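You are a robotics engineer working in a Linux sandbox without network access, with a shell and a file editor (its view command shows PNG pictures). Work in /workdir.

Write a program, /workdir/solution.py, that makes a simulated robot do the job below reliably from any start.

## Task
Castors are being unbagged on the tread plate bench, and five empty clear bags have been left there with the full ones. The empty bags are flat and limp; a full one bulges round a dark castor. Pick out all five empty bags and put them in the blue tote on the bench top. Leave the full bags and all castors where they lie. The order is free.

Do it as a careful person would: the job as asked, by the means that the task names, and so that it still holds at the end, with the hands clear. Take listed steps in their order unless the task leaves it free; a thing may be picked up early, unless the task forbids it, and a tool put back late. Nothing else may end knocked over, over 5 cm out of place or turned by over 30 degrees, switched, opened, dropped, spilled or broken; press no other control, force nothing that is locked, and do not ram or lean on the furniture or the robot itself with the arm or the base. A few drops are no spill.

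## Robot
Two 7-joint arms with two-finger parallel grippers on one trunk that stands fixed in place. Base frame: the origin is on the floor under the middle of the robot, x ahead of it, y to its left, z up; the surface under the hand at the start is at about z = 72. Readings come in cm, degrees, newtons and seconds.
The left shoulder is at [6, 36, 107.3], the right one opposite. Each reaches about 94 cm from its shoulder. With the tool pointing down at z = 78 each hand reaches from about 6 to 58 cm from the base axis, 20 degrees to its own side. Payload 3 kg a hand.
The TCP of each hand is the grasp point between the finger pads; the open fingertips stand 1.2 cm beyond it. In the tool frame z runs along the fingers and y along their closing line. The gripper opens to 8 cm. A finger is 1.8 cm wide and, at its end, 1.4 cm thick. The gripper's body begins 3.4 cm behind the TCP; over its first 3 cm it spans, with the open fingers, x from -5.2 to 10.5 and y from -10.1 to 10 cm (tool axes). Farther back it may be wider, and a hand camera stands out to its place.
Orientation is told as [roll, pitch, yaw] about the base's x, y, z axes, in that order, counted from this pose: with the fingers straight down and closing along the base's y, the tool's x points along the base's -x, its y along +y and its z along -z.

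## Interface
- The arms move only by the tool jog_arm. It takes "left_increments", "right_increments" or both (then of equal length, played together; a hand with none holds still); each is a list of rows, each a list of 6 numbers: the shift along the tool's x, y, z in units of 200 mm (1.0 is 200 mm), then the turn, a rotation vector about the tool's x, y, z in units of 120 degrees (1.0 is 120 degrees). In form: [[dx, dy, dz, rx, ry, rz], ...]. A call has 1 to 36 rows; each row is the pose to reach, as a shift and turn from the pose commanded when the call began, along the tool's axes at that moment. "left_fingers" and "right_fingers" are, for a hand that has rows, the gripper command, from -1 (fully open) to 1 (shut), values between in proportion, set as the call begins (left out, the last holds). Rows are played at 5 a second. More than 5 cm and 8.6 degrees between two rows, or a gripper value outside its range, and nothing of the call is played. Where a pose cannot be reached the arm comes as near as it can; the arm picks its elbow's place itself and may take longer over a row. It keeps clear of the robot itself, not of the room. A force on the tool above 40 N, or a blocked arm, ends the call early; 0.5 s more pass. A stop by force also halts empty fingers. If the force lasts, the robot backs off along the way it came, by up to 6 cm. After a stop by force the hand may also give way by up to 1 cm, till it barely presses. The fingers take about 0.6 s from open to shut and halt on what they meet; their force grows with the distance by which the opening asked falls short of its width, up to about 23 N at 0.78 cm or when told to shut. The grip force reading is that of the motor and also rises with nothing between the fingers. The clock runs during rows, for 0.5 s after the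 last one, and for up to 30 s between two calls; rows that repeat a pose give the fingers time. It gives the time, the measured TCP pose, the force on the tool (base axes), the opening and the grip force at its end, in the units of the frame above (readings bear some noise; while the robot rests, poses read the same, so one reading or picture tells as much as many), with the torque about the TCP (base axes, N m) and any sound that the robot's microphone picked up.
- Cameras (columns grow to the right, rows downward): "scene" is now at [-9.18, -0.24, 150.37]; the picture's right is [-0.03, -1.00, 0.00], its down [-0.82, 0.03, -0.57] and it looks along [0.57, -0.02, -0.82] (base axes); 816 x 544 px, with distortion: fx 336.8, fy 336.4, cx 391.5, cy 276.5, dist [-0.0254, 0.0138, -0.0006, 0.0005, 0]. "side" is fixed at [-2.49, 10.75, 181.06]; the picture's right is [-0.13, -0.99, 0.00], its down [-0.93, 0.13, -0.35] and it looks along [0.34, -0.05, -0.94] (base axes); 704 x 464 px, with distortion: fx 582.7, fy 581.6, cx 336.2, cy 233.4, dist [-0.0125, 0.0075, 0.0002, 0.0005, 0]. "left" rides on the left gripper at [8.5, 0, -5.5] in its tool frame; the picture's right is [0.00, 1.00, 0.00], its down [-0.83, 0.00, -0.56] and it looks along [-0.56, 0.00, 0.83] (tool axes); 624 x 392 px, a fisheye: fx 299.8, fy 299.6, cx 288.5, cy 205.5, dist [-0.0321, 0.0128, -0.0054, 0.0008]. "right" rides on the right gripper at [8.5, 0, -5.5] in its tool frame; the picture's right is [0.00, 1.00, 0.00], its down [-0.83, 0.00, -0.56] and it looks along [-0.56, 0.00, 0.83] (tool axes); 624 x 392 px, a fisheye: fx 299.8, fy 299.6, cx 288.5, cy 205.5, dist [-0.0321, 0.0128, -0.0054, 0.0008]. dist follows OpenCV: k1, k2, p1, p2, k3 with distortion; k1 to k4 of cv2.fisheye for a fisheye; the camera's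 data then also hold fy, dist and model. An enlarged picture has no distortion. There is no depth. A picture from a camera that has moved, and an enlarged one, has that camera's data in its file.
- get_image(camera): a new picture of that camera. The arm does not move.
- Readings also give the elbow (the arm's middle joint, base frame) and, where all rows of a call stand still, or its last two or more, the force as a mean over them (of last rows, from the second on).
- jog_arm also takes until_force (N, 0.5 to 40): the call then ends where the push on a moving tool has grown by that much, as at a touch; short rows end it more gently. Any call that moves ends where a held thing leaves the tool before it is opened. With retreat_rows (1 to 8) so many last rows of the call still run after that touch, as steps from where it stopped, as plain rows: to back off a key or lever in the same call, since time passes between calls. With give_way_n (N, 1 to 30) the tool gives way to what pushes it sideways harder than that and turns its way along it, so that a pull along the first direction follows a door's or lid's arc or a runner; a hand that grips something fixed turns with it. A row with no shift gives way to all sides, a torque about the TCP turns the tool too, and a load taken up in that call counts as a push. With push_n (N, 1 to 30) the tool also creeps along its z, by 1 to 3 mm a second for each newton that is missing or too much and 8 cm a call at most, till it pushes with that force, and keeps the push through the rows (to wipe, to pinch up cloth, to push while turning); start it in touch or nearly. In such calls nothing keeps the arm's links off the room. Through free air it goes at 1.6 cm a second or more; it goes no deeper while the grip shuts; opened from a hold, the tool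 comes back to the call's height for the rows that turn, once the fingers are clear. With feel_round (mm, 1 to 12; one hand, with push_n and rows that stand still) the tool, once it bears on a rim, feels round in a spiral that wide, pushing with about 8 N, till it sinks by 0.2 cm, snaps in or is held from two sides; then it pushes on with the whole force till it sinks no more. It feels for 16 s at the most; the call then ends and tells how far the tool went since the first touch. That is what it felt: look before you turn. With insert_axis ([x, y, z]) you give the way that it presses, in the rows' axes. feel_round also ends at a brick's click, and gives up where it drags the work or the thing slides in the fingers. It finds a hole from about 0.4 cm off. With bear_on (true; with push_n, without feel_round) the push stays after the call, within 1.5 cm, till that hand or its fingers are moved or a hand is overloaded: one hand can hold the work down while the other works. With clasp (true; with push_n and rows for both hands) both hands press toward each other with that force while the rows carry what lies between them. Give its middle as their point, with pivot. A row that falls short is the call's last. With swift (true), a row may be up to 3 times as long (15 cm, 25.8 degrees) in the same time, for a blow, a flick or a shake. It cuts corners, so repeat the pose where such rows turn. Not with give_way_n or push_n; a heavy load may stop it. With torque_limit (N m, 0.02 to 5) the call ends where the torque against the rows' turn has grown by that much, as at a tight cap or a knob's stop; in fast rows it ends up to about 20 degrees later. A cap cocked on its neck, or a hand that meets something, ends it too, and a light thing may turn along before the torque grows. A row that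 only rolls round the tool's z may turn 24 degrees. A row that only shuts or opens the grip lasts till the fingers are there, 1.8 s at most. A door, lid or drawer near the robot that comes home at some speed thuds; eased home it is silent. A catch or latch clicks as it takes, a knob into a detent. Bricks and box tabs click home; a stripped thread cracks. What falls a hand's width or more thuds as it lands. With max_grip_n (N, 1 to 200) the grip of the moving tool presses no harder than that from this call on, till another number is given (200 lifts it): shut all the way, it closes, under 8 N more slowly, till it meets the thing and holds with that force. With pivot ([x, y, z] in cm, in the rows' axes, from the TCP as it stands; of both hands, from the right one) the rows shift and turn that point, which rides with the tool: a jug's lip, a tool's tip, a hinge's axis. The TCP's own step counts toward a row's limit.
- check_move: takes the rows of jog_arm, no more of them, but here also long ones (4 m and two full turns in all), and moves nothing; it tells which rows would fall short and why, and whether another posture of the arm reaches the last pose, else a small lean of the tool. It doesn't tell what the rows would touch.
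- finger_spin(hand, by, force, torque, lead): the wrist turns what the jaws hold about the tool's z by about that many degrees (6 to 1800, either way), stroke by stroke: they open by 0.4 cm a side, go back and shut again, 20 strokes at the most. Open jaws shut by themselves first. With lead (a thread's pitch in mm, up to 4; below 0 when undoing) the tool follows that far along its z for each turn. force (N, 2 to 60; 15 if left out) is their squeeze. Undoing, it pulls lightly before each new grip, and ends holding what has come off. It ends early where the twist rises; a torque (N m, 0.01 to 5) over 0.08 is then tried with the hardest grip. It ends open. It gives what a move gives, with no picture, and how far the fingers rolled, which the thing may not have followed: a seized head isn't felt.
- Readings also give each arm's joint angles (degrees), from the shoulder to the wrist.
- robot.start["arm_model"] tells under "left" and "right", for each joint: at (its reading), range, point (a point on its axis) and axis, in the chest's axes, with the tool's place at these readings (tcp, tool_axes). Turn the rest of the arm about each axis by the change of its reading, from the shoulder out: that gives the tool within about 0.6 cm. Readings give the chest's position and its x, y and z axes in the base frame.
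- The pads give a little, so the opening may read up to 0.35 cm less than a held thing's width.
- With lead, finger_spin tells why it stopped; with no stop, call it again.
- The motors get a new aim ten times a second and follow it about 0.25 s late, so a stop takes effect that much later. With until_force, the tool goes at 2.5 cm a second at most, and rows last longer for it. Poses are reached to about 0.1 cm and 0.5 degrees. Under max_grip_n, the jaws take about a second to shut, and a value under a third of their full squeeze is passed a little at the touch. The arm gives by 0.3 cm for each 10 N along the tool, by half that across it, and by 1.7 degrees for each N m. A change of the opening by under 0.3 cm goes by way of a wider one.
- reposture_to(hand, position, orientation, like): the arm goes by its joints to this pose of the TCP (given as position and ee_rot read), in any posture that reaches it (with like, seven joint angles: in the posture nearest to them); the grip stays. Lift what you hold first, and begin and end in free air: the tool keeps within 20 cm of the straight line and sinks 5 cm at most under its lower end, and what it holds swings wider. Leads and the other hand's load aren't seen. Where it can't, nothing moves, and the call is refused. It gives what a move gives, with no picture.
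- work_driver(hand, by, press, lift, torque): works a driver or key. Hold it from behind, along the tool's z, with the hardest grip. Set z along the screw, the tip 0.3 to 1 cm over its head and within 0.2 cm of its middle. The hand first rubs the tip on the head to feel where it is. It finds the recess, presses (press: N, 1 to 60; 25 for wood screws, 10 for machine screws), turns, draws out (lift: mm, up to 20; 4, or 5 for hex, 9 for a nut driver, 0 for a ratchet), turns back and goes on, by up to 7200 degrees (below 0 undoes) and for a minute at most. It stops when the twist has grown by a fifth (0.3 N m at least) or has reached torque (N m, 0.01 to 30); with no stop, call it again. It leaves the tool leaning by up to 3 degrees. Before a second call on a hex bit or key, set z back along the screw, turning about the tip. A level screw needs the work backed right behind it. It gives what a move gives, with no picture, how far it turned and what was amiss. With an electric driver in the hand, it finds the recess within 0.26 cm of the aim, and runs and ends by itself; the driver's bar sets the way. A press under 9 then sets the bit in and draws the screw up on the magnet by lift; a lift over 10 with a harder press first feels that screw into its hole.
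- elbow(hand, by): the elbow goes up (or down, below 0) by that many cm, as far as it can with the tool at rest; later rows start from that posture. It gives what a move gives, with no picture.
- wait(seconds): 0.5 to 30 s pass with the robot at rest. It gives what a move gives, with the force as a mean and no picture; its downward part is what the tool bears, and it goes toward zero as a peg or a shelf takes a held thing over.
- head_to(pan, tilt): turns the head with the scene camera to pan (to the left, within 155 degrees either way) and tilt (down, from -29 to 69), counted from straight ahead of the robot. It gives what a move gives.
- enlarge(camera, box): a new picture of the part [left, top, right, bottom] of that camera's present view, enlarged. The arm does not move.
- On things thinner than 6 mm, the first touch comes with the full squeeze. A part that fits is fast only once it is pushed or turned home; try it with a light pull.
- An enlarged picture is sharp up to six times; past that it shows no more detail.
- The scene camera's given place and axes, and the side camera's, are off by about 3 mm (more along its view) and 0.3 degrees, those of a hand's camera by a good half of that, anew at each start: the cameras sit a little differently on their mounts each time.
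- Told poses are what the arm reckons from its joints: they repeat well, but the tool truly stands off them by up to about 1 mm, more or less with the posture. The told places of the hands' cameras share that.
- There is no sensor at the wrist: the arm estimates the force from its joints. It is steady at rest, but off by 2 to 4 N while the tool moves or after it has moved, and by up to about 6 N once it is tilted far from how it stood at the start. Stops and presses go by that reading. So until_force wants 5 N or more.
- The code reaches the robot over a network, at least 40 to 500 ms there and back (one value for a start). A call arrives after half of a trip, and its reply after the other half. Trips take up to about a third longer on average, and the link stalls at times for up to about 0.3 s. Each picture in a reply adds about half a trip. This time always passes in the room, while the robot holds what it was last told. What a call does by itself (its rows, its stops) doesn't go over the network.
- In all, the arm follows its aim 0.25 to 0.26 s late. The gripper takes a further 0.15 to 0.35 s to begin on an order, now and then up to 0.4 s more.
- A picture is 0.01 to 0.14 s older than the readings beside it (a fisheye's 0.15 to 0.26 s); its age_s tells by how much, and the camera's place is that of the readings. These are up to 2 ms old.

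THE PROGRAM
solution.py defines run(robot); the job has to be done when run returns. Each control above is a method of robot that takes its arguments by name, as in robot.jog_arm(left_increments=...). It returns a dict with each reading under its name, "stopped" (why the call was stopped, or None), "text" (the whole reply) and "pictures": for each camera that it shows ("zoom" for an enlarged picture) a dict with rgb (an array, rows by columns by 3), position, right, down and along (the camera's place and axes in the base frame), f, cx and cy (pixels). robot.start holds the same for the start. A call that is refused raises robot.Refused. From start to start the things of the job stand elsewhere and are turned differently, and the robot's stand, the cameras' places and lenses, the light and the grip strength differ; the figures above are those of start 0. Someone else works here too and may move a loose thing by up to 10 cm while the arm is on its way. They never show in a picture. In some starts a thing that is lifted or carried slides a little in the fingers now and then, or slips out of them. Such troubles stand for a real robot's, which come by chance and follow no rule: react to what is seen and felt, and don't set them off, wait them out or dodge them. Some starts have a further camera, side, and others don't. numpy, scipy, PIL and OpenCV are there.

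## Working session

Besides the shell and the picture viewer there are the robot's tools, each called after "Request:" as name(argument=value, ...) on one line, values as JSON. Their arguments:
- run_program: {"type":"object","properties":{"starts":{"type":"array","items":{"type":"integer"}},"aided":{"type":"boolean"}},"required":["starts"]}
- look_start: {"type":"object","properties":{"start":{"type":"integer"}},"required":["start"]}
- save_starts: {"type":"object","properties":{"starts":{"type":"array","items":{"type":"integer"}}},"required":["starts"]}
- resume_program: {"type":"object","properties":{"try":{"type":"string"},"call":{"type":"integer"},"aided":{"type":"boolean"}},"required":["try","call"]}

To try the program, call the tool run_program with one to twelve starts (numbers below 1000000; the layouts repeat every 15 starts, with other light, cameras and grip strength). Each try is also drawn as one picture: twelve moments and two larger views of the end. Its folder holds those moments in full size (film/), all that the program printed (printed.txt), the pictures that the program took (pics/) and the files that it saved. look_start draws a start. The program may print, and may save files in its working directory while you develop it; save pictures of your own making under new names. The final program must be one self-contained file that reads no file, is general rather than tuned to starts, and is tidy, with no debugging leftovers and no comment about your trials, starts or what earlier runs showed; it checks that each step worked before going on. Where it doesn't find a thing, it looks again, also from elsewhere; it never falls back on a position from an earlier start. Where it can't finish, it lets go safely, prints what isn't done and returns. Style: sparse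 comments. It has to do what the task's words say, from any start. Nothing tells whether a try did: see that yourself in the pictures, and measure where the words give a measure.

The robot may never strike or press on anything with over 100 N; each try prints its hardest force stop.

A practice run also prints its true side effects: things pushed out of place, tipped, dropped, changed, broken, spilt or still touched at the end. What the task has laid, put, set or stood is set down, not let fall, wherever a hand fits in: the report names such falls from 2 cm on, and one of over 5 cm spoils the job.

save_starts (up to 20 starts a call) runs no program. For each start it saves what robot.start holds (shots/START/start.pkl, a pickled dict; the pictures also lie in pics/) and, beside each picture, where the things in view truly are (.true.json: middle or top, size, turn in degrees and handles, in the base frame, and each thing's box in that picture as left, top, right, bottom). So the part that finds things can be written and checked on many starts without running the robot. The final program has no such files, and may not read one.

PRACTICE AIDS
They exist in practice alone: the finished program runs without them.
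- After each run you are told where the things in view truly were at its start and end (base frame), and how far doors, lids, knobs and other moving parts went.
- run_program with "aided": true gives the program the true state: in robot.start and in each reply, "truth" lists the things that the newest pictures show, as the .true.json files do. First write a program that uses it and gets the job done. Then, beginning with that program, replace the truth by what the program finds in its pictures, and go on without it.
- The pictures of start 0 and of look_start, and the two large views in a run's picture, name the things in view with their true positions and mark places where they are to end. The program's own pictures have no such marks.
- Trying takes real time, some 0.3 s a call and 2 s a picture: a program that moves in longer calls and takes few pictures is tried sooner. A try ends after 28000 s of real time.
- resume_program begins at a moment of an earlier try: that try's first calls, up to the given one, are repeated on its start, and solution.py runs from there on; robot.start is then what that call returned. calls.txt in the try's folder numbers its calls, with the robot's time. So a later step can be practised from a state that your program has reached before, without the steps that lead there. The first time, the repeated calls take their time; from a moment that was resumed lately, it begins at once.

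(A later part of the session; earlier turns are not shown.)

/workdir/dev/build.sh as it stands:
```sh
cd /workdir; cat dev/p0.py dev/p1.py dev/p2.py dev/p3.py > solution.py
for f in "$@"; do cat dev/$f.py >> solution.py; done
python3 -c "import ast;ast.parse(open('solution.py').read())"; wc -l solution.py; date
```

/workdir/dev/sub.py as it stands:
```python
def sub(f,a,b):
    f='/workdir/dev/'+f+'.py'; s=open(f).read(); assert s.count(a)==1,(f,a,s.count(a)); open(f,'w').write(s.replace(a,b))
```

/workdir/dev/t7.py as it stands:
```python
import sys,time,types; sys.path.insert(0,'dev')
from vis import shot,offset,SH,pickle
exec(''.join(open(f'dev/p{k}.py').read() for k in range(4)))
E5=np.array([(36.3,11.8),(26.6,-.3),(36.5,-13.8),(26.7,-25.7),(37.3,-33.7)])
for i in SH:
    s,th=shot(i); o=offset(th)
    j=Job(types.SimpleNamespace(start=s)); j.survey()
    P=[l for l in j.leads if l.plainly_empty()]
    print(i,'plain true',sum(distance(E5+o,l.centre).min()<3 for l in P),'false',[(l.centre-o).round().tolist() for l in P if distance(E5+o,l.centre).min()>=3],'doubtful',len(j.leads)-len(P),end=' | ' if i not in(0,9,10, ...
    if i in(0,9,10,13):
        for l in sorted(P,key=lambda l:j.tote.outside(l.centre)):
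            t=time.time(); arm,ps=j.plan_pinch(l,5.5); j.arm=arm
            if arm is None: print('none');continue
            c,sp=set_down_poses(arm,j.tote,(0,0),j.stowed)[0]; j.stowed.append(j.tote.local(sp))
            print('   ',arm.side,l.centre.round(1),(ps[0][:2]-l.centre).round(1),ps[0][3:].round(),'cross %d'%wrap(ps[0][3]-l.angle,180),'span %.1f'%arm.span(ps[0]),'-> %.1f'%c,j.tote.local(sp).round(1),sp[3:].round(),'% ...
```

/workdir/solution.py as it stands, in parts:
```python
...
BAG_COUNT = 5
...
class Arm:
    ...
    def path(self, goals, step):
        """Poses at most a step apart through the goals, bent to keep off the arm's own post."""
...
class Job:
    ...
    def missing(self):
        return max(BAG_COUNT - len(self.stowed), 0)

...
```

Request:
run_program(starts=[9,10], aided=true)

```text
start 9: the program ran to its end; ended at 307 s after 171 calls; force stops 0; side effects: none; picture: runs/015_start9/film.png
truly, at the start (base frame, cm): leftmost empty polythene bag of the heap middle [36.3, 51.8, 73.0]; blue tote middle [35.7, 80.2, 78.0], turned 84.0 degrees; empty polythene bag middle [26.6, 39.7, 72.9]; empty polythene bag middle [36.5, 26.2, 73.0]; empty polythene bag middle [26.7, 14.4, 72.9]; frontmost empty polythene bag of the heap middle [37.3, 6.3, 73.1]; full polythene bag middle [51.3, -1.8, 74.0]; bagged castor middle [50.0, -2.2, 74.5], turned 90.0 degrees; castor fork middle [52.0, -1.7, 74.0], turned to -1.5 degrees (shut 0.0, open 360.0); castor wheel middle [53.8, -0.8, 73.6], turned to -0.1 degrees (shut 0.0, open 360.0); castor out of the front-row bag second from the ri middle [53.3, 9.8, 74.5], turned -89.0 degrees; full polythene bag middle [65.8, -3.6, 74.2]; front-row full polythene bag second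 from the right middle [52.3, 9.4, 74.0]; castor fork middle [51.4, 9.3, 74.0], turned to -2.6 degrees (shut 0.0, open 360.0); castor fork middle [68.3, -3.7, 74.0], turned to -2.1 degrees (shut 0.0, open 360.0); castor wheel middle [66.5, -4.6, 73.6], turned to -0.0 degrees (shut 0.0, open 360.0)
truly, at the end (base frame, cm): leftmost empty polythene bag of the heap middle [30.8, 75.7, 73.6]; blue tote middle [35.7, 80.2, 78.0], turned 84.0 degrees; empty polythene bag middle [40.6, 83.0, 74.3]; empty polythene bag middle [34.6, 86.7, 75.1]; empty polythene bag middle [36.5, 84.5, 73.0]; frontmost empty polythene bag of the heap middle [46.6, 83.9, 73.4]; front left full polythene bag of the heap middle [53.1, 48.4, 74.0]; castor wheel middle [52.0, 47.8, 73.6], turned to -0.1 degrees (shut 0.0, open 360.0); castor fork middle [52.8, 45.9, 74.0], turned to -1.9 degrees (shut 0.0, open 360.0); castor out of the front left bag of the heap middle [53.1, 44.0, 74.5], turned 176.0 degrees; bagged castor middle [64.8, 54.2, 74.5], turned 92.0 degrees; full polythene bag middle [66.1, 54.6, 74.2]; castor fork middle [66.7, 54.7, 74.0], turned to -1.9 degrees (shut 0.0, open 360.0); castor wheel middle [63.6, 41.5, 73.6], turned to -0.4 degrees (shut 0.0, open 360.0); full polythene bag middle [66.1, 42.5, 73.9]; castor fork middle [65.4, 42.4, 74.0], turned to -2.9 degrees (shut 0.0, open 360.0)
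truly, parts that move: castor fork turns from 0 (shut) to 360 (open) degrees: -1.5 at the start, -1.5 to -1.5 on the way, -1.5 at the end; castor wheel turns from 0 (shut) to 360 (open) degrees: -0.1 at the start, -0.1 to -0.1 on the way, -0.1 at the end; castor fork turns from 0 (shut) to 360 (open) degrees: -2.6 at the start, -2.6 to -2.6 on the way, -2.6 at the end; castor fork turns from 0 (shut) to 360 (open) degrees: -2.1 at the start, -2.1 to -2.1 on the way, -2.1 at the end; castor wheel turns from 0 (shut) to 360 (open) degrees: -0 at the start, -0 to -0 on the way, -0 at the end; castor fork turns from 0 (shut) to 360 (open) degrees: -1.6 at the start, -1.9 to -1.6 on the way, -1.9 at the end; castor wheel turns from 0 (shut) to 360 (open) degrees: -0.1 at the start, -0.1 to -0.1 on the way, -0.1 at the end; castor fork turns from 0 (shut) to 360 (open) degrees: -1.2 at the start, -1.2 to -1.2 on the way, -1.2 at the end

start 10: the program ran to its end; ended at 280 s after 140 calls; force stops 0; side effects: none; picture: runs/015_start10/film.png
truly, at the start (base frame, cm): leftmost empty polythene bag of the heap middle [81.3, -28.2, 73.0]; blue tote middle [78.5, -2.0, 78.0], turned -90.0 degrees; empty polythene bag middle [71.6, -40.3, 72.9]; empty polythene bag middle [81.5, -53.8, 73.0]; empty polythene bag middle [71.7, -65.7, 72.9]; frontmost empty polythene bag of the heap middle [82.3, -73.7, 73.1]
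truly, at the end (base frame, cm): leftmost empty polythene bag of the heap middle [84.1, 4.9, 73.5]; blue tote middle [78.5, -2.0, 78.0], turned -90.0 degrees; empty polythene bag middle [67.7, 4.7, 73.4]; empty polythene bag middle [79.5, 2.5, 73.6]; empty polythene bag middle [71.3, 4.9, 74.5]; frontmost empty polythene bag of the heap middle [79.8, -0.4, 74.7]
truly, parts that move: castor wheel turns from 0 (shut) to 360 (open) degrees: -0.1 at the start, -0.1 to -0.1 on the way, -0.1 at the end; castor fork turns from 0 (shut) to 360 (open) degrees: -1.6 at the start, -1.6 to -1.6 on the way, -1.6 at the end; castor fork turns from 0 (shut) to 360 (open) degrees: -1.2 at the start, -1.2 to -1.2 on the way, -1.2 at the end; castor wheel turns from 0 (shut) to 360 (open) degrees: -0 at the start, -0 to -0 on the way, -0 at the end; tool drawer slides from 0 (shut) to 340 (open) mm: 0 at the start, 0 to 0 on the way, 0 at the end; castor wheel turns from 0 (shut) to 360 (open) degrees: -0.4 at the start, -0.4 to -0.4 on the way, -0.4 at the end; castor wheel turns from 0 (shut) to 360 (open) degrees: -0.1 at the start, -0.1 to -0.1 on the way, -0.1 at the end; castor fork turns from 0 (shut) to 360 (open) degrees: -1.6 at the start, -1.6 to -1.6 on the way, -1.6 at the end
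```

```bash
cd /workdir; for s in 9 10; do echo == $s; grep -E '^(# (fetch|search|inspect)|TEST|No |All|Not|Stop)' runs/015_start$s/printed.txt | cut -c1-200; done; cat dev/ev.sh
```

```text
== 9
# inspect [Bag(36.2,25.3 a141 ang76 s0.049 t1.07 f0.90 h0.00 P), 5.5] -> Bag(36.8,26.2 a127 ang75 s0.040 t1.09 f0.87 h0.00 P) 
TESTDROP 2.5 [43.4 61.9 95.  68.4 -2.1] 0.0
# fetch [Bag(36.2,25.3 a141 ang76 s0.049 t1.07 f0.90 h0.00 P)] -> False 
# inspect [Bag(44.6,59.3 a87 ang75 s0.101 t1.09 f0.44 h0.23 H P), 5.5] -> None 
# fetch [Bag(44.6,59.3 a87 ang75 s0.101 t1.09 f0.44 h0.23 H P)] -> False 
# inspect [Bag(26.9,14.7 a139 ang70 s0.033 t1.08 f0.86 h0.00 P), 5.5] -> Bag(26.8,14.2 a132 ang67 s0.043 t1.09 f0.96 h0.00 P) 
# fetch [Bag(26.9,14.7 a139 ang70 s0.033 t1.08 f0.86 h0.00 P)] -> True 
# inspect [Bag(37.7,6.9 a132 ang90 s0.065 t1.06 f0.94 h0.00 P), 5.5] -> Bag(37.1,6.9 a125 ang90 s0.055 t1.09 f0.92 h0.00 P) 
# fetch [Bag(37.7,6.9 a132 ang90 s0.065 t1.06 f0.94 h0.00 P)] -> True 
# inspect [Bag(25.5,42.9 a74 ang26 s0.053 t1.09 f0.57 h0.43), 5.5] -> Bag(26.6,39.9 a131 ang122 s0.024 t1.08 f0.99 h0.00 P) 
TESTDROP 30 [ 35.4  53.1  95.   56.2 -35.7] 0.0
# fetch [Bag(25.5,42.9 a74 ang26 s0.053 t1.09 f0.57 h0.43)] -> False 
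# search [] -> True 
# inspect [Bag(44.6,59.3 a88 ang73 s0.087 t1.08 f0.50 h0.16 H P), 5.5] -> None 
# fetch [Bag(44.6,59.3 a88 ang73 s0.087 t1.08 f0.50 h0.16 H P)] -> False 
# inspect [Bag(33.8,54.0 a159 ang110 s0.077 t1.08 f0.82 h0.00 P), 5.5] -> Bag(34.0,54.5 a164 ang105 s0.072 t1.08 f0.84 h0.00 P) 
# fetch [Bag(33.8,54.0 a159 ang110 s0.077 t1.08 f0.82 h0.00 P)] -> True 
# inspect [Bag(44.7,59.3 a88 ang72 s0.103 t1.07 f0.32 h0.33 H P), 7.0] -> Bag(44.0,58.7 a93 ang45 s0.103 t1.08 f0.49 h0.21 H P) 
# fetch [Bag(44.7,59.3 a88 ang72 s0.103 t1.07 f0.32 h0.33 H P)] -> True 
# inspect [Bag(35.8,51.4 a114 ang42 s0.024 t1.09 f0.78 h0.00 H P), 5.5] -> None 
# fetch [Bag(35.8,51.4 a114 ang42 s0.024 t1.09 f0.78 h0.00 H P)] -> False 
# search [] -> False 
# inspect [Bag(77.7,45.3 a67 ang126 s0.111 t1.06 f0.43 h0.38), 5.5] -> None 
# fetch [Bag(77.7,45.3 a67 ang126 s0.111 t1.06 f0.43 h0.38)] -> False 
# inspect [Bag(74.6,-5.3 a112 ang174 s0.105 t1.07 f0.43 h0.34), 5.5] -> None 
# fetch [Bag(74.6,-5.3 a112 ang174 s0.105 t1.07 f0.43 h0.34)] -> False 
# inspect [Bag(53.9,52.0 a79 ang180 s0.110 t1.09 f0.41 h0.30), 5.5] -> None 
# fetch [Bag(53.9,52.0 a79 ang180 s0.110 t1.09 f0.41 h0.30)] -> False 
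Not done: 1 of the 5 empty bags could not be set down in the tote.
== 10
# inspect [Bag(80.6,-27.9 a132 ang38 s0.051 t1.08 f1.00 h0.00 P), 5.5] -> Bag(81.4,-28.3 a126 ang38 s0.036 t1.08 f1.00 h0.00 P) 
TESTDROP 3 [ 78.4 -19.9  95.   31.4   0.1] 0.0
# fetch [Bag(80.6,-27.9 a132 ang38 s0.051 t1.08 f1.00 h0.00 P)] -> False 
# inspect [Bag(79.9,-19.9 a96 ang180 s0.134 t1.08 f0.68 h0.32 H P), 5.5] -> Bag(79.8,-20.5 a87 ang0 s0.076 t1.07 f0.67 h0.33 H P) 
# fetch [Bag(79.9,-19.9 a96 ang180 s0.134 t1.08 f0.68 h0.32 H P)] -> True 
# inspect [Bag(70.8,-40.2 a143 ang121 s0.032 t1.08 f1.00 h0.00 P), 5.5] -> Bag(71.1,-40.0 a138 ang121 s0.030 t1.08 f1.00 h0.00 P) 
# fetch [Bag(70.8,-40.2 a143 ang121 s0.032 t1.08 f1.00 h0.00 P)] -> True 
# inspect [Bag(80.9,-54.2 a127 ang78 s0.063 t1.06 f0.85 h0.00 P), 5.5] -> Bag(81.5,-53.5 a133 ang75 s0.053 t1.10 f0.89 h0.00 P) 
TESTDROP 12 [ 78.5 -29.   95.    7.7   9. ] 0.0
# fetch [Bag(80.9,-54.2 a127 ang78 s0.063 t1.06 f0.85 h0.00 P)] -> False 
# inspect [Bag(74.4,-36.5 a46 ang90 s0.064 t1.09 f0.70 h0.29 H P), 5.5] -> Bag(71.4,-37.8 a96 ang28 s0.083 t1.09 f0.98 h0.00 H P) 
# fetch [Bag(74.4,-36.5 a46 ang90 s0.064 t1.09 f0.70 h0.29 H P)] -> True 
# inspect [Bag(70.7,-65.7 a147 ang69 s0.056 t1.06 f1.00 h0.00 P), 5.5] -> Bag(71.5,-65.4 a137 ang67 s0.045 t1.09 f0.98 h0.00 P) 
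# fetch [Bag(70.7,-65.7 a147 ang69 s0.056 t1.06 f1.00 h0.00 P)] -> True 
# inspect [Bag(82.3,-73.2 a132 ang91 s0.048 t1.07 f0.84 h0.12 P), 5.5] -> Bag(81.8,-73.3 a135 ang90 s0.050 t1.08 f0.96 h0.00 P) 
# fetch [Bag(82.3,-73.2 a132 ang91 s0.048 t1.07 f0.84 h0.12 P)] -> True 
All five empty bags are in the tote.
for d in "$@"; do echo "== $d"; grep -v "changed by as much as was asked" $d/printed.txt | grep "stopped\|!!\|False\|None\|fall short\|search\|reposture\|Stopped\|Not done\|All five\|Error\|put_back" | grep -v "TRUTH\|# put_back \[\] -> None\|# survey\|# use" | cut -c1-${W:-300}; done
```

View /workdir/runs/015_start9/film.png

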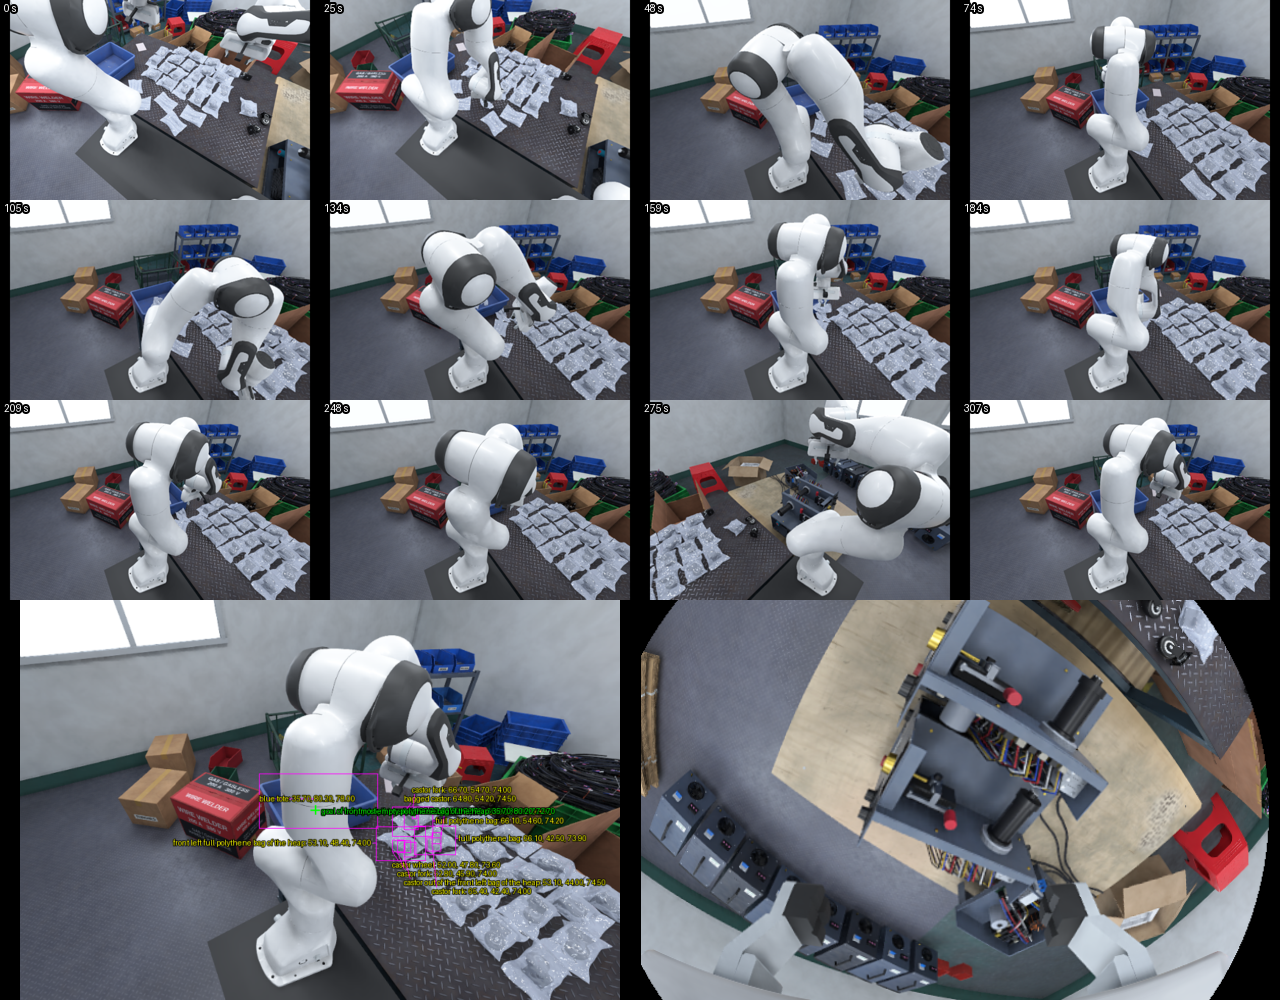

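```bash
cd /workdir; grep -v '^$' runs/015_start9/printed.txt | cut -c1-230 | sed -n '18,50p'; echo ...; grep -v '^$' runs/015_start9/printed.txt | cut -c1-230 | awk '/TESTDROP 30/{f=1} f' | head -90
```

```text
 5 jog_arm {'left': 14, 'left_fingers': -0.375, 'max_grip_n': 200} (4s) t13.1 [38.56, 27.18, 87.06] [0.0, 7.9, 27.3] F[1.3, -1.3, 1.8] gap 5.51/0.0 
 6 jog_arm {'until_force': 6.0, 'left': 23} (11s) t19.1 [36.99, 26.27, 74.16] [0.0, 7.9, 27.3] F[1.2, -0.4, 0.1] gap 5.51/0.0 
 7 jog_arm {'until_force': 6.0, 'left': 20} (9s) t21.5 [36.89, 26.2, 73.46] [0.0, 7.9, 27.3] F[1.1, -1.2, 1.8] gap 5.51/0.1 stopped in row 9 (left hand): the force on the tool changed by as much as was asked; the commanded pose no
# lower [[36.6, 26.1, 71.8, 27.4, -8.0], 74.5] -> True 
 8 jog_arm {'left': 1, 'left_fingers': 1.0, 'max_grip_n': 200} (9s) t23.9 [36.91, 26.2, 73.48] [-0.1, 7.8, 27.7] F[0.9, -2.3, 3.5] gap 0.18/19.6 
 9 jog_arm {'left': 1} (4s) t24.7 [36.96, 26.27, 73.84] [-0.1, 7.9, 27.7] F[0.9, -0.8, 2.8] gap 0.18/19.9 
 10 jog_arm {'left': 14} (17s) t28.1 [38.18, 26.84, 84.02] [0.4, 7.9, 27.4] F[1.0, -0.5, 1.1] gap 0.18/20.2 
      TRUTH empty polythen [37.7, 26.8, 83.4] 88.1 None
# carry [[38.2, 26.9, 84.0, 27.4, -8.0]] -> True 
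 11 jog_arm {'left': 6} (8s) t29.9 [39.48, 27.72, 94.98] [-0.3, 8.1, 27.3] F[1.7, -1.4, 0.5] gap 0.18/19.6 
      TRUTH empty polythen [39.0, 27.7, 94.2] 98.9 None
# carry [[39.5, 27.6, 95.0, 27.4, -8.0]] -> True 
# pinch [Bag(36.8,26.2 a127 ang75 s0.040 t1.09 f0.87 h0.00 P), 5.5, 0] -> True 
 12 check_move {'left': 8} (2s) every row is in reach
# plan_set_down [[0, 0]] -> [32.9, 83.7, 74.8, 83.1, 0.0] 
 13 jog_arm {'left': 9} (11s) t32.6 [43.54, 61.94, 95.0] [0.0, 2.1, 68.1] F[0.8, -1.5, 1.3] gap 0.18/19.7 
      TRUTH empty polythen [43.2, 61.7, 94.2] 99.3 None
 14 jog_arm {'left': 1, 'left_fingers': 0.25, 'max_grip_n': 200} (6s) t33.6 [43.56, 61.91, 95.02] [0.0, 2.1, 68.1] F[1.7, -1.3, 1.6] gap 3.0/0.0 
      TRUTH empty polythen [44.0, 59.6, 74.7] 80.6 None
 15 jog_arm {'left': 3} (6s) t34.8 [43.56, 61.91, 95.01] [0.0, 2.1, 68.1] F[1.4, -1.5, 1.4] gap 3.0/0.0 
 16 jog_arm {'left': 1, 'left_fingers': 1.0, 'max_grip_n': 200} (2s) t35.8 [43.56, 61.91, 95.01] [0.0, 2.1, 68.1] F[1.5, -1.4, 1.3] gap 0.0/15.5 
TESTDROP 2.5 [43.4 61.9 95.  68.4 -2.1] 0.0
 17 check_move {'left': 6} (2s) every row is in reach
# plan_set_down [[0.0, 0.0]] -> [32.9, 83.7, 74.8, 83.1, 0.0] 
# carry [[44.9, 74.2, 95.0, 83.1, 0.0], [32.9, 83.7, 95.0, 83.1, 0.0]] -> False 
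# stow [Bag(36.8,26.2 a127 ang75 s0.040 t1.09 f0.87 h0.00 P)] -> False 
 18 get_image {'camera': 'left'} (3s)
# take_in [V] -> [Bag(44.6,59.3 a87 ang75 s0.101 t1.09 f0.44 h0.23 H P)] 
# fetch [Bag(36.2,25.3 a141 ang76 s0.049 t1.07 f0.90 h0.00 P)] -> False 
# use [left] -> None 
 19 jog_arm {'left': 4, 'left_fingers': -0.375, 'max_grip_n': 200} (2s) t38.3 [42.98, 52.24, 94.94] [0.0, -0.1, 89.0] F[3.0, -1.1, 0.7] gap 5.51/0.1 
 20 get_image {'camera': 'left'} (3s)
 21 head_to {'pan': 58.960211651687366, 'tilt': 41.208727149302355} (2s)
...
TESTDROP 30 [ 35.4  53.1  95.   56.2 -35.7] 0.0
 81 check_move {'left': 6} (0s) every row is in reach
# plan_set_down [[0.0, 0.0]] -> [39.1, 81.4, 74.8, 86.9, 0.0] 
# carry [[36.6, 75.5, 95.0, 86.9, 0.0], [39.1, 81.4, 95.0, 86.9, 0.0]] -> False 
# stow [Bag(26.6,39.9 a131 ang122 s0.024 t1.08 f0.99 h0.00 P)] -> False 
 82 get_image {'camera': 'left'} (2s)
# take_in [V] -> [Bag(34.1,51.9 a118 ang129 s0.076 t1.09 f0.65 h0.28)] 
# fetch [Bag(25.5,42.9 a74 ang26 s0.053 t1.09 f0.57 h0.43)] -> False 
 83 jog_arm {'left': 8, 'left_fingers': -1.0, 'max_grip_n': 200} (2s) t165.2 [33.68, 52.2, 113.99] [-0.3, 0.2, 30.5] F[0.4, 1.0, 1.7] gap 7.99/0.0 
 84 get_image {'camera': 'left'} (2s)
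# take_in [V] -> [Bag(44.6,59.3 a88 ang73 s0.087 t1.08 f0.50 h0.16 H P), Bag(33.8,54.5 a164 ang105 s0.080 t1.08 f0.83 h0.00 P)] 
# search [] -> True 
# use [left] -> None 
 85 jog_arm {'left': 10, 'left_fingers': -0.375, 'max_grip_n': 200} (2s) t168.7 [43.23, 53.86, 94.98] [0.1, -0.2, 90.7] F[1.4, 0.2, 0.6] gap 5.51/0.0 
 86 get_image {'camera': 'left'} (2s)
 87 get_image {'camera': 'scene'} (1s)
# follow_tote [[V, V]] -> False [36.0, 80.9, -7.5]
# take_in [V] -> [Bag(33.8,54.0 a159 ang110 s0.077 t1.08 f0.82 h0.00 P)] 
# inspect [Bag(44.6,59.3 a88 ang73 s0.087 t1.08 f0.50 h0.16 H P), 5.5] -> None 
# fetch [Bag(44.6,59.3 a88 ang73 s0.087 t1.08 f0.50 h0.16 H P)] -> False 
# use [left] -> None 
 88 jog_arm {'left': 8, 'left_fingers': -0.375, 'max_grip_n': 200} (3s) t172.2 [31.6, 51.8, 94.98] [0.0, 7.9, 46.7] F[2.1, -0.5, 1.6] gap 5.51/0.2 
 89 get_image {'camera': 'left'} (2s)
 90 get_image {'camera': 'scene'} (2s)
# follow_tote [[V, V]] -> False [36.0, 80.9, -3.1]
# take_in [V] -> [Bag(44.7,59.3 a88 ang72 s0.103 t1.07 f0.32 h0.33 H P), Bag(34.0,54.5 a164 ang105 s0.072 t1.08 f0.84 h0.00 P)] 
# inspect [Bag(33.8,54.0 a159 ang110 s0.077 t1.08 f0.82 h0.00 P), 5.5] -> Bag(34.0,54.5 a164 ang105 s0.072 t1.08 f0.84 h0.00 P) 
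 91 check_move {'left': 4} (1s) every row is in reach
 92 jog_arm {'left': 8, 'left_fingers': -0.375, 'max_grip_n': 200} (2s) t175.3 [34.42, 56.37, 87.06] [0.1, 8.2, 78.4] F[1.6, -0.3, 1.3] gap 5.51/0.1 
 93 jog_arm {'until_force': 6.0, 'left': 23} (10s) t181.4 [34.09, 54.64, 74.19] [-0.1, 7.8, 78.4] F[0.0, 0.0, 1.5] gap 5.51/0.0 
 94 jog_arm {'until_force': 6.0, 'left': 20} (7s) t183.6 [34.06, 54.59, 73.48] [-0.1, 7.8, 78.4] F[1.1, -0.3, 1.2] gap 5.51/0.1 stopped in row 8 (left hand): the force on the tool changed by as much as was asked; the commanded pos
# lower [[34.0, 54.3, 71.8, 78.5, -8.0], 74.5] -> True 
 95 jog_arm {'left': 1, 'left_fingers': 1.0, 'max_grip_n': 200} (8s) t185.8 [34.04, 54.59, 73.49] [0.0, 8.1, 78.4] F[1.2, -1.3, 3.4] gap 0.18/20.0 
 96 jog_arm {'left': 1} (3s) t186.6 [34.03, 54.57, 73.8] [0.0, 8.1, 78.4] F[0.9, -2.6, 1.1] gap 0.18/20.0 
 97 jog_arm {'left': 14} (11s) t190.0 [34.25, 56.03, 84.06] [0.0, 8.2, 78.5] F[1.0, -1.0, -0.2] gap 0.18/20.4 
      TRUTH empty polythen [32.8, 58.5, 83.0] 86.7 None
# carry [[34.3, 56.0, 84.0, 78.5, -8.0]] -> True 
 98 jog_arm {'left': 6} (5s) t191.8 [34.65, 57.38, 95.02] [-0.1, 7.9, 78.5] F[-0.2, -1.1, 1.2] gap 0.18/20.1 
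      TRUTH empty polythen [33.2, 59.9, 93.8] 97.5 None
# carry [[34.6, 57.5, 95.0, 78.5, -8.0]] -> True 
# pinch [Bag(34.0,54.5 a164 ang105 s0.072 t1.08 f0.84 h0.00 P), 5.5, 0] -> True 
 99 check_move {'left': 5} (1s) every row is in reach
# plan_set_down [[0.0, 0.0]] -> [40.6, 81.6, 74.8, 86.9, 0.0] 
 100 jog_arm {'left': 10} (7s) t194.7 [40.58, 81.71, 95.02] [0.1, -0.3, 86.8] F[0.7, -0.4, 0.9] gap 0.18/19.8 
# carry [[35.7, 75.9, 95.0, 86.9, 0.0], [40.6, 81.6, 95.0, 86.9, 0.0]] -> True 
 101 get_image {'camera': 'left'} (2s)
 102 get_image {'camera': 'scene'} (2s)
# follow_tote [[V, V]] -> True [35.5, 80.1, -5.6]
 103 jog_arm {'left': 4} (4s) t196.6 [40.07, 80.58, 87.07] [-0.1, 0.1, 84.4] F[1.1, -0.8, -0.2] gap 0.18/20.0 
# carry [[40.1, 80.7, 87.0, 84.4, 0.0]] -> True 
 104 jog_arm {'until_force': 6.0, 'left': 22} (17s) t202.3 [40.13, 80.67, 74.8] [-0.1, 0.1, 84.5] F[1.5, -1.8, 2.1] gap 0.18/20.5 
# lower [[40.1, 80.7, 74.8, 84.4, 0.0], 78.3] -> True 
 105 jog_arm {'left': 1, 'left_fingers': -1.0, 'max_grip_n': 200} (6s) t203.9 [40.14, 80.67, 74.81] [-0.1, 0.1, 84.5] F[1.9, -1.8, 1.9] gap 7.99/0.1 
 106 jog_arm {'left': 8} (5s) t206.1 [40.19, 80.72, 95.02] [-0.1, 0.1, 84.5] F[1.2, -1.5, 0.8] gap 7.99/0.0 
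 107 get_image {'camera': 'left'} (3s)
# confirm_stowed [[40.1, 80.7, 74.8, 84.4, 0.0]] -> True 
# stow [Bag(34.0,54.5 a164 ang105 s0.072 t1.08 f0.84 h0.00 P)] -> True 
# fetch [Bag(33.8,54.0 a159 ang110 s0.077 t1.08 f0.82 h0.00 P)] -> True 
# use [left] -> None 
 108 jog_arm {'left': 8, 'left_fingers': -0.75, 'max_grip_n': 200} (3s) t209.0 [44.5, 52.25, 94.86] [0.1, 0.0, 87.5] F[1.1, -0.7, 1.3] gap 6.99/0.1 
 109 get_image {'camera': 'left'} (2s)
 110 get_image {'camera': 'scene'} (2s)
# follow_tote [[V, V]] -> True [35.8, 80.6, -8.8]
# take_in [V] -> [Bag(35.8,51.4 a114 ang42 s0.024 t1.09 f0.78 h0.00 H P), Bag(44.0,58.7 a93 ang45 s0.103 t1.08 f0.49 h0.21 H P), Bag(77.7,45.3 a67 ang126 s0.111 t1.06 f0.43 h0.38)] 
# inspect [Bag(44.7,59.3 a88 ang72 s0.103 t1.07 f0.32 h0.33 H P), 7.0] -> Bag(44.0,58.7 a93 ang45 s0.103 t1.08 f0.49 h0.21 H P) 
 111 check_move {'left': 4} (1s) every row is in reach
 112 jog_arm {'left': 8, 'left_fingers': -0.75, 'max_grip_n': 200} (2s) t212.1 [40.59, 52.69, 87.04] [0.2, -15.2, 58.4] F[1.2, 1.0, 1.1] gap 6.99/0.1 
 113 jog_arm {'until_force': 6.0, 'left': 24} (9s) t218.2 [42.42, 55.5, 74.19] [0.2, -14.7, 58.4] F[0.0, 0.5, 2.1] gap 6.99/0.0 
 114 jog_arm {'until_force': 6.0, 'left': 21} (7s) t220.3 [42.54, 55.69, 73.54] [-0.2, -14.7, 58.5] F[0.9, -1.3, 3.1] gap 6.99/0.2 stopped in row 8 (left hand): the force on the tool changed by as much as was asked; the commanded 
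# lower [[42.7, 56.1, 71.8, 58.4, 15.0], 74.5] -> True 
 115 jog_arm {'push_n': 5, 'left': 1, 'left_fingers': 1.0, 'max_grip_n': 200} (13s) t223.1 [42.55, 55.77, 73.52] [-0.1, -14.9, 58.3] F[1.3, -1.6, 5.0] gap 0.18/20.3 
 116 jog_arm {'left': 1} (3s) t223.9 [42.45, 55.61, 73.74] [-0.1, -14.9, 58.4] F[1.4, -1.9, 1.7] gap 0.18/19.6 
 117 jog_arm {'left': 15} (12s) t227.5 [41.03, 53.26, 84.0] [-0.1, -14.9, 58.4] F[1.3, -1.0, 0.7] gap 0.18/19.9 
      TRUTH leftmost empty [37.4, 49.0, 80.2] 84.8 None
      TRUTH empty polythen [43.9, 57.5, 84.1] 87.6 None
# carry [[41.0, 53.3, 84.0, 58.4, 15.0]] -> True 
 118 jog_arm {'left': 6} (6s) t229.4 [39.52, 50.83, 95.02] [0.2, -15.2, 58.6] F[2.5, -0.3, 1.0] gap 0.18/19.9 
      TRUTH leftmost empty [36.4, 46.3, 90.8] 95.8 None
      TRUTH empty polythen [42.4, 55.1, 95.1] 98.6 None
# carry [[39.5, 50.8, 95.0, 58.4, 15.0]] -> True 
# pinch [Bag(44.0,58.7 a93 ang45 s0.103 t1.08 f0.49 h0.21 H P), 7.0, 5] -> True 
 119 check_move {'left': 6} (1s) every row is in reach
# plan_set_down [[3.3, 0.3]] -> [31.5, 82.3, 74.8, 81.2, 0.0] 
 120 jog_arm {'left': 13} (11s) t233.0 [31.54, 82.31, 94.93] [-0.3, 0.0, 81.2] F[1.6, -0.1, 1.8] gap 0.18/20.2 
      TRUTH leftmost empty [30.7, 76.1, 92.1] 96.5 None
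      TRUTH empty polythen [32.4, 87.2, 93.5] 98.2 None
# carry [[43.2, 74.4, 95.0, 81.2, 0.0], [31.5, 82.3, 95.0, 81.2, 0.0]] -> True 
 121 get_image {'camera': 'left'} (3s)
 122 get_image {'camera': 'scene'} (2s)
# follow_tote [[V, V]] -> True [35.8, 80.1, -6.2]
```

```bash
cd /workdir; python3 - <<'E'
import sys; sys.path.insert(0,'dev')
from sub import sub
sub('p3','''    if job.missing() > job.lost_over_tote:
        print(f"Not done: {job.missing()} of the {BAG_COUNT} empty bags could not be set down in the tote.")
    elif job.missing():
        print(f"No further empty bag was found; {job.missing()} slipped out over the tote instead of being set down.")
    else:
''','''    if job.lost_over_tote:
        print(f"Bags that slipped out of the fingers over the tote: {job.lost_over_tote}.")
    if job.missing():
        print(f"Not done: only {len(job.stowed)} of the {BAG_COUNT} empty bags are known to be set down in the tote.")
    else:
''')
E
sh dev/build.sh; awk 'length>120{print FILENAME": "FNR": "length}' solution.py; python3 -m pyflakes solution.py 2>&1 | head; grep -n '#' solution.py; python3 dev/t7.py 2>&1 | tail -25 | cut -c1-200
```

```text
864 solution.py
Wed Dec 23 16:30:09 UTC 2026
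python3.13: No module named pyflakes
36:PINCHES = ((5.5, 0), (5.5, 5), (7.0, 5), (4.5, 8), (8.0, 8))  # opening and push, attempt by attempt
151:    angle: float        # of the long side
153:    depth: np.ndarray   # map of the distance from its edge
154:    shade: float        # contrast of its darkest broad patch
156:    contrast: float     # its brightness against the bench around it
157:    free: float         # share of the outline that borders on bare bench
158:    hidden: float       # share of the outline that is out of view
162:        # Paper is smaller than a flat bag and lacks its bluish tint.
194:        # The opening takes away the glints on the film and on the tread.
247:            # Two small neighbours are the halves of one bag.
260:        # A castor is a dark patch wider than any crease.
552:        self.leads = []      # bags on the bench that may be empty
553:        self.sightings = []  # place and shade of each whole bag in each view
554:        self.tried = []      # places where a look or a pinch came to nothing
555:        self.lost_at = []    # places where a bag got away from the fingers
556:        self.stowed = []     # places in the tote where a bag was set down
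576:            # A castor that is faint from here may have shown better from elsewhere.
729:        # Slowly at first, so that a neighbour lying on its edge slides off.
0 plain true 5 false [] doubtful 1
    left [35.9 11.8] [0. 0.] [66.  0.] cross 27 span 32.5 -> 1.8 [9. 0.] [0. 0.] 1.2s
    left [26.  -0.4] [0. 0.] [-61.   0.] cross -2 span 35.3 -> 1.8 [-3. -0.] [0. 0.] 1.2s
    left [ 36.2 -14. ] [0. 0.] [-59.   0.] cross 45 span 51.3 -> 2.8 [3. 4.] [90.  0.] 1.2s
    left [ 25.8 -25.3] [0. 0.] [-102.    0.] cross 6 span 57.2 -> 3.3 [ 3. -4.] [-90.   0.] 1.2s
    left [ 36.4 -33.2] [0. 0.] [-36.   0.] cross 53 span 68.0 -> 4.1 [-4.5  4. ] [90.  0.] 1.3s
1 plain true 3 false [] doubtful 3 | 2 plain true 4 false [] doubtful 3 | 3 plain true 5 false [] doubtful 1 | 4 plain true 5 false [] doubtful 0 | 5 plain true 5 false [] doubtful 2 | 6 plain true 4 
    left [36.2 25.3] [0. 0.] [-49.  -8.] cross 54 span 28.7 -> 0.1 [-3.  3.] [83.  0.] 1.3s
    left [26.  13.8] [0. 0.] [-93. -15.] cross 15 span 28.1 -> 1.0 [3. 2.] [83.  0.] 1.2s
    left [37.7  6.9] [0. 0.] [-28.   0.] cross 62 span 36.7 -> 3.2 [-4.5  1. ] [83.  0.] 1.2s
10 plain true 5 false [] doubtful 0
    right [ 80.6 -27.9] [0. 0.] [66.  0.] cross 27 span 67.6 -> 3.4 [-4.5 -0. ] [0. 0.] 0.9s
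    right [ 70.8 -40.2] [0. 0.] [-34.   0.] cross 24 span 57.7 -> 6.0 [-4.5  3. ] [90. 10.] 0.9s
    right [ 80.9 -54.2] [-1.5  0. ] [-59.   0.] cross 42 span 68.2 -> 7.7 [-1.5 -0. ] [ 0. 10.] 0.9s
    right [ 70.6 -65.5] [0. 0.] [-84.   0.] cross 23 span 63.6 -> 10.3 [-4.5  5. ] [90. 10.] 1.0s
    right [ 81.6 -73.6] [-1.5  1.5] [-41.  20.] cross 50 span 69.5 -> 11.4 [-9. -0.] [180.   0.] 1.0s
11 plain true 5 false [] doubtful 1 | 12 plain true 5 false [] doubtful 0 | 13 plain true 5 false [] doubtful 3
    left [41.2  6.3] [0. 0.] [5. 0.] cross -33 span 39.6 -> 1.8 [ 9. -0.] [1. 0.] 1.3s
    left [31.2 -5.6] [0. 0.] [-59.   0.] cross -1 span 42.0 -> 1.8 [-3.  0.] [1. 0.] 1.3s
    left [ 42.3 -18. ] [0. 0.] [-41.   0.] cross 63 span 57.8 -> 2.8 [ 3. -4.] [-89.   0.] 1.2s
    left [ 31.4 -31.1] [0. 0.] [-99.   0.] cross 9 span 64.3 -> 3.2 [3. 4.] [91.  0.] 1.3s
    left [ 42.4 -39.1] [0.  1.5] [-49.  20.] cross 38 span 69.2 -> 4.2 [-4.5 -4. ] [-89.   0.] 1.3s
14 plain true 5 false [] doubtful 0 | 15 plain true 5 false [] doubtful 2 | 16 plain true 4 false [] doubtful 3 | 17 plain true 4 false [] doubtful 4 | 18 plain true 4 false [] doubtful 3 | 19 plain t
```

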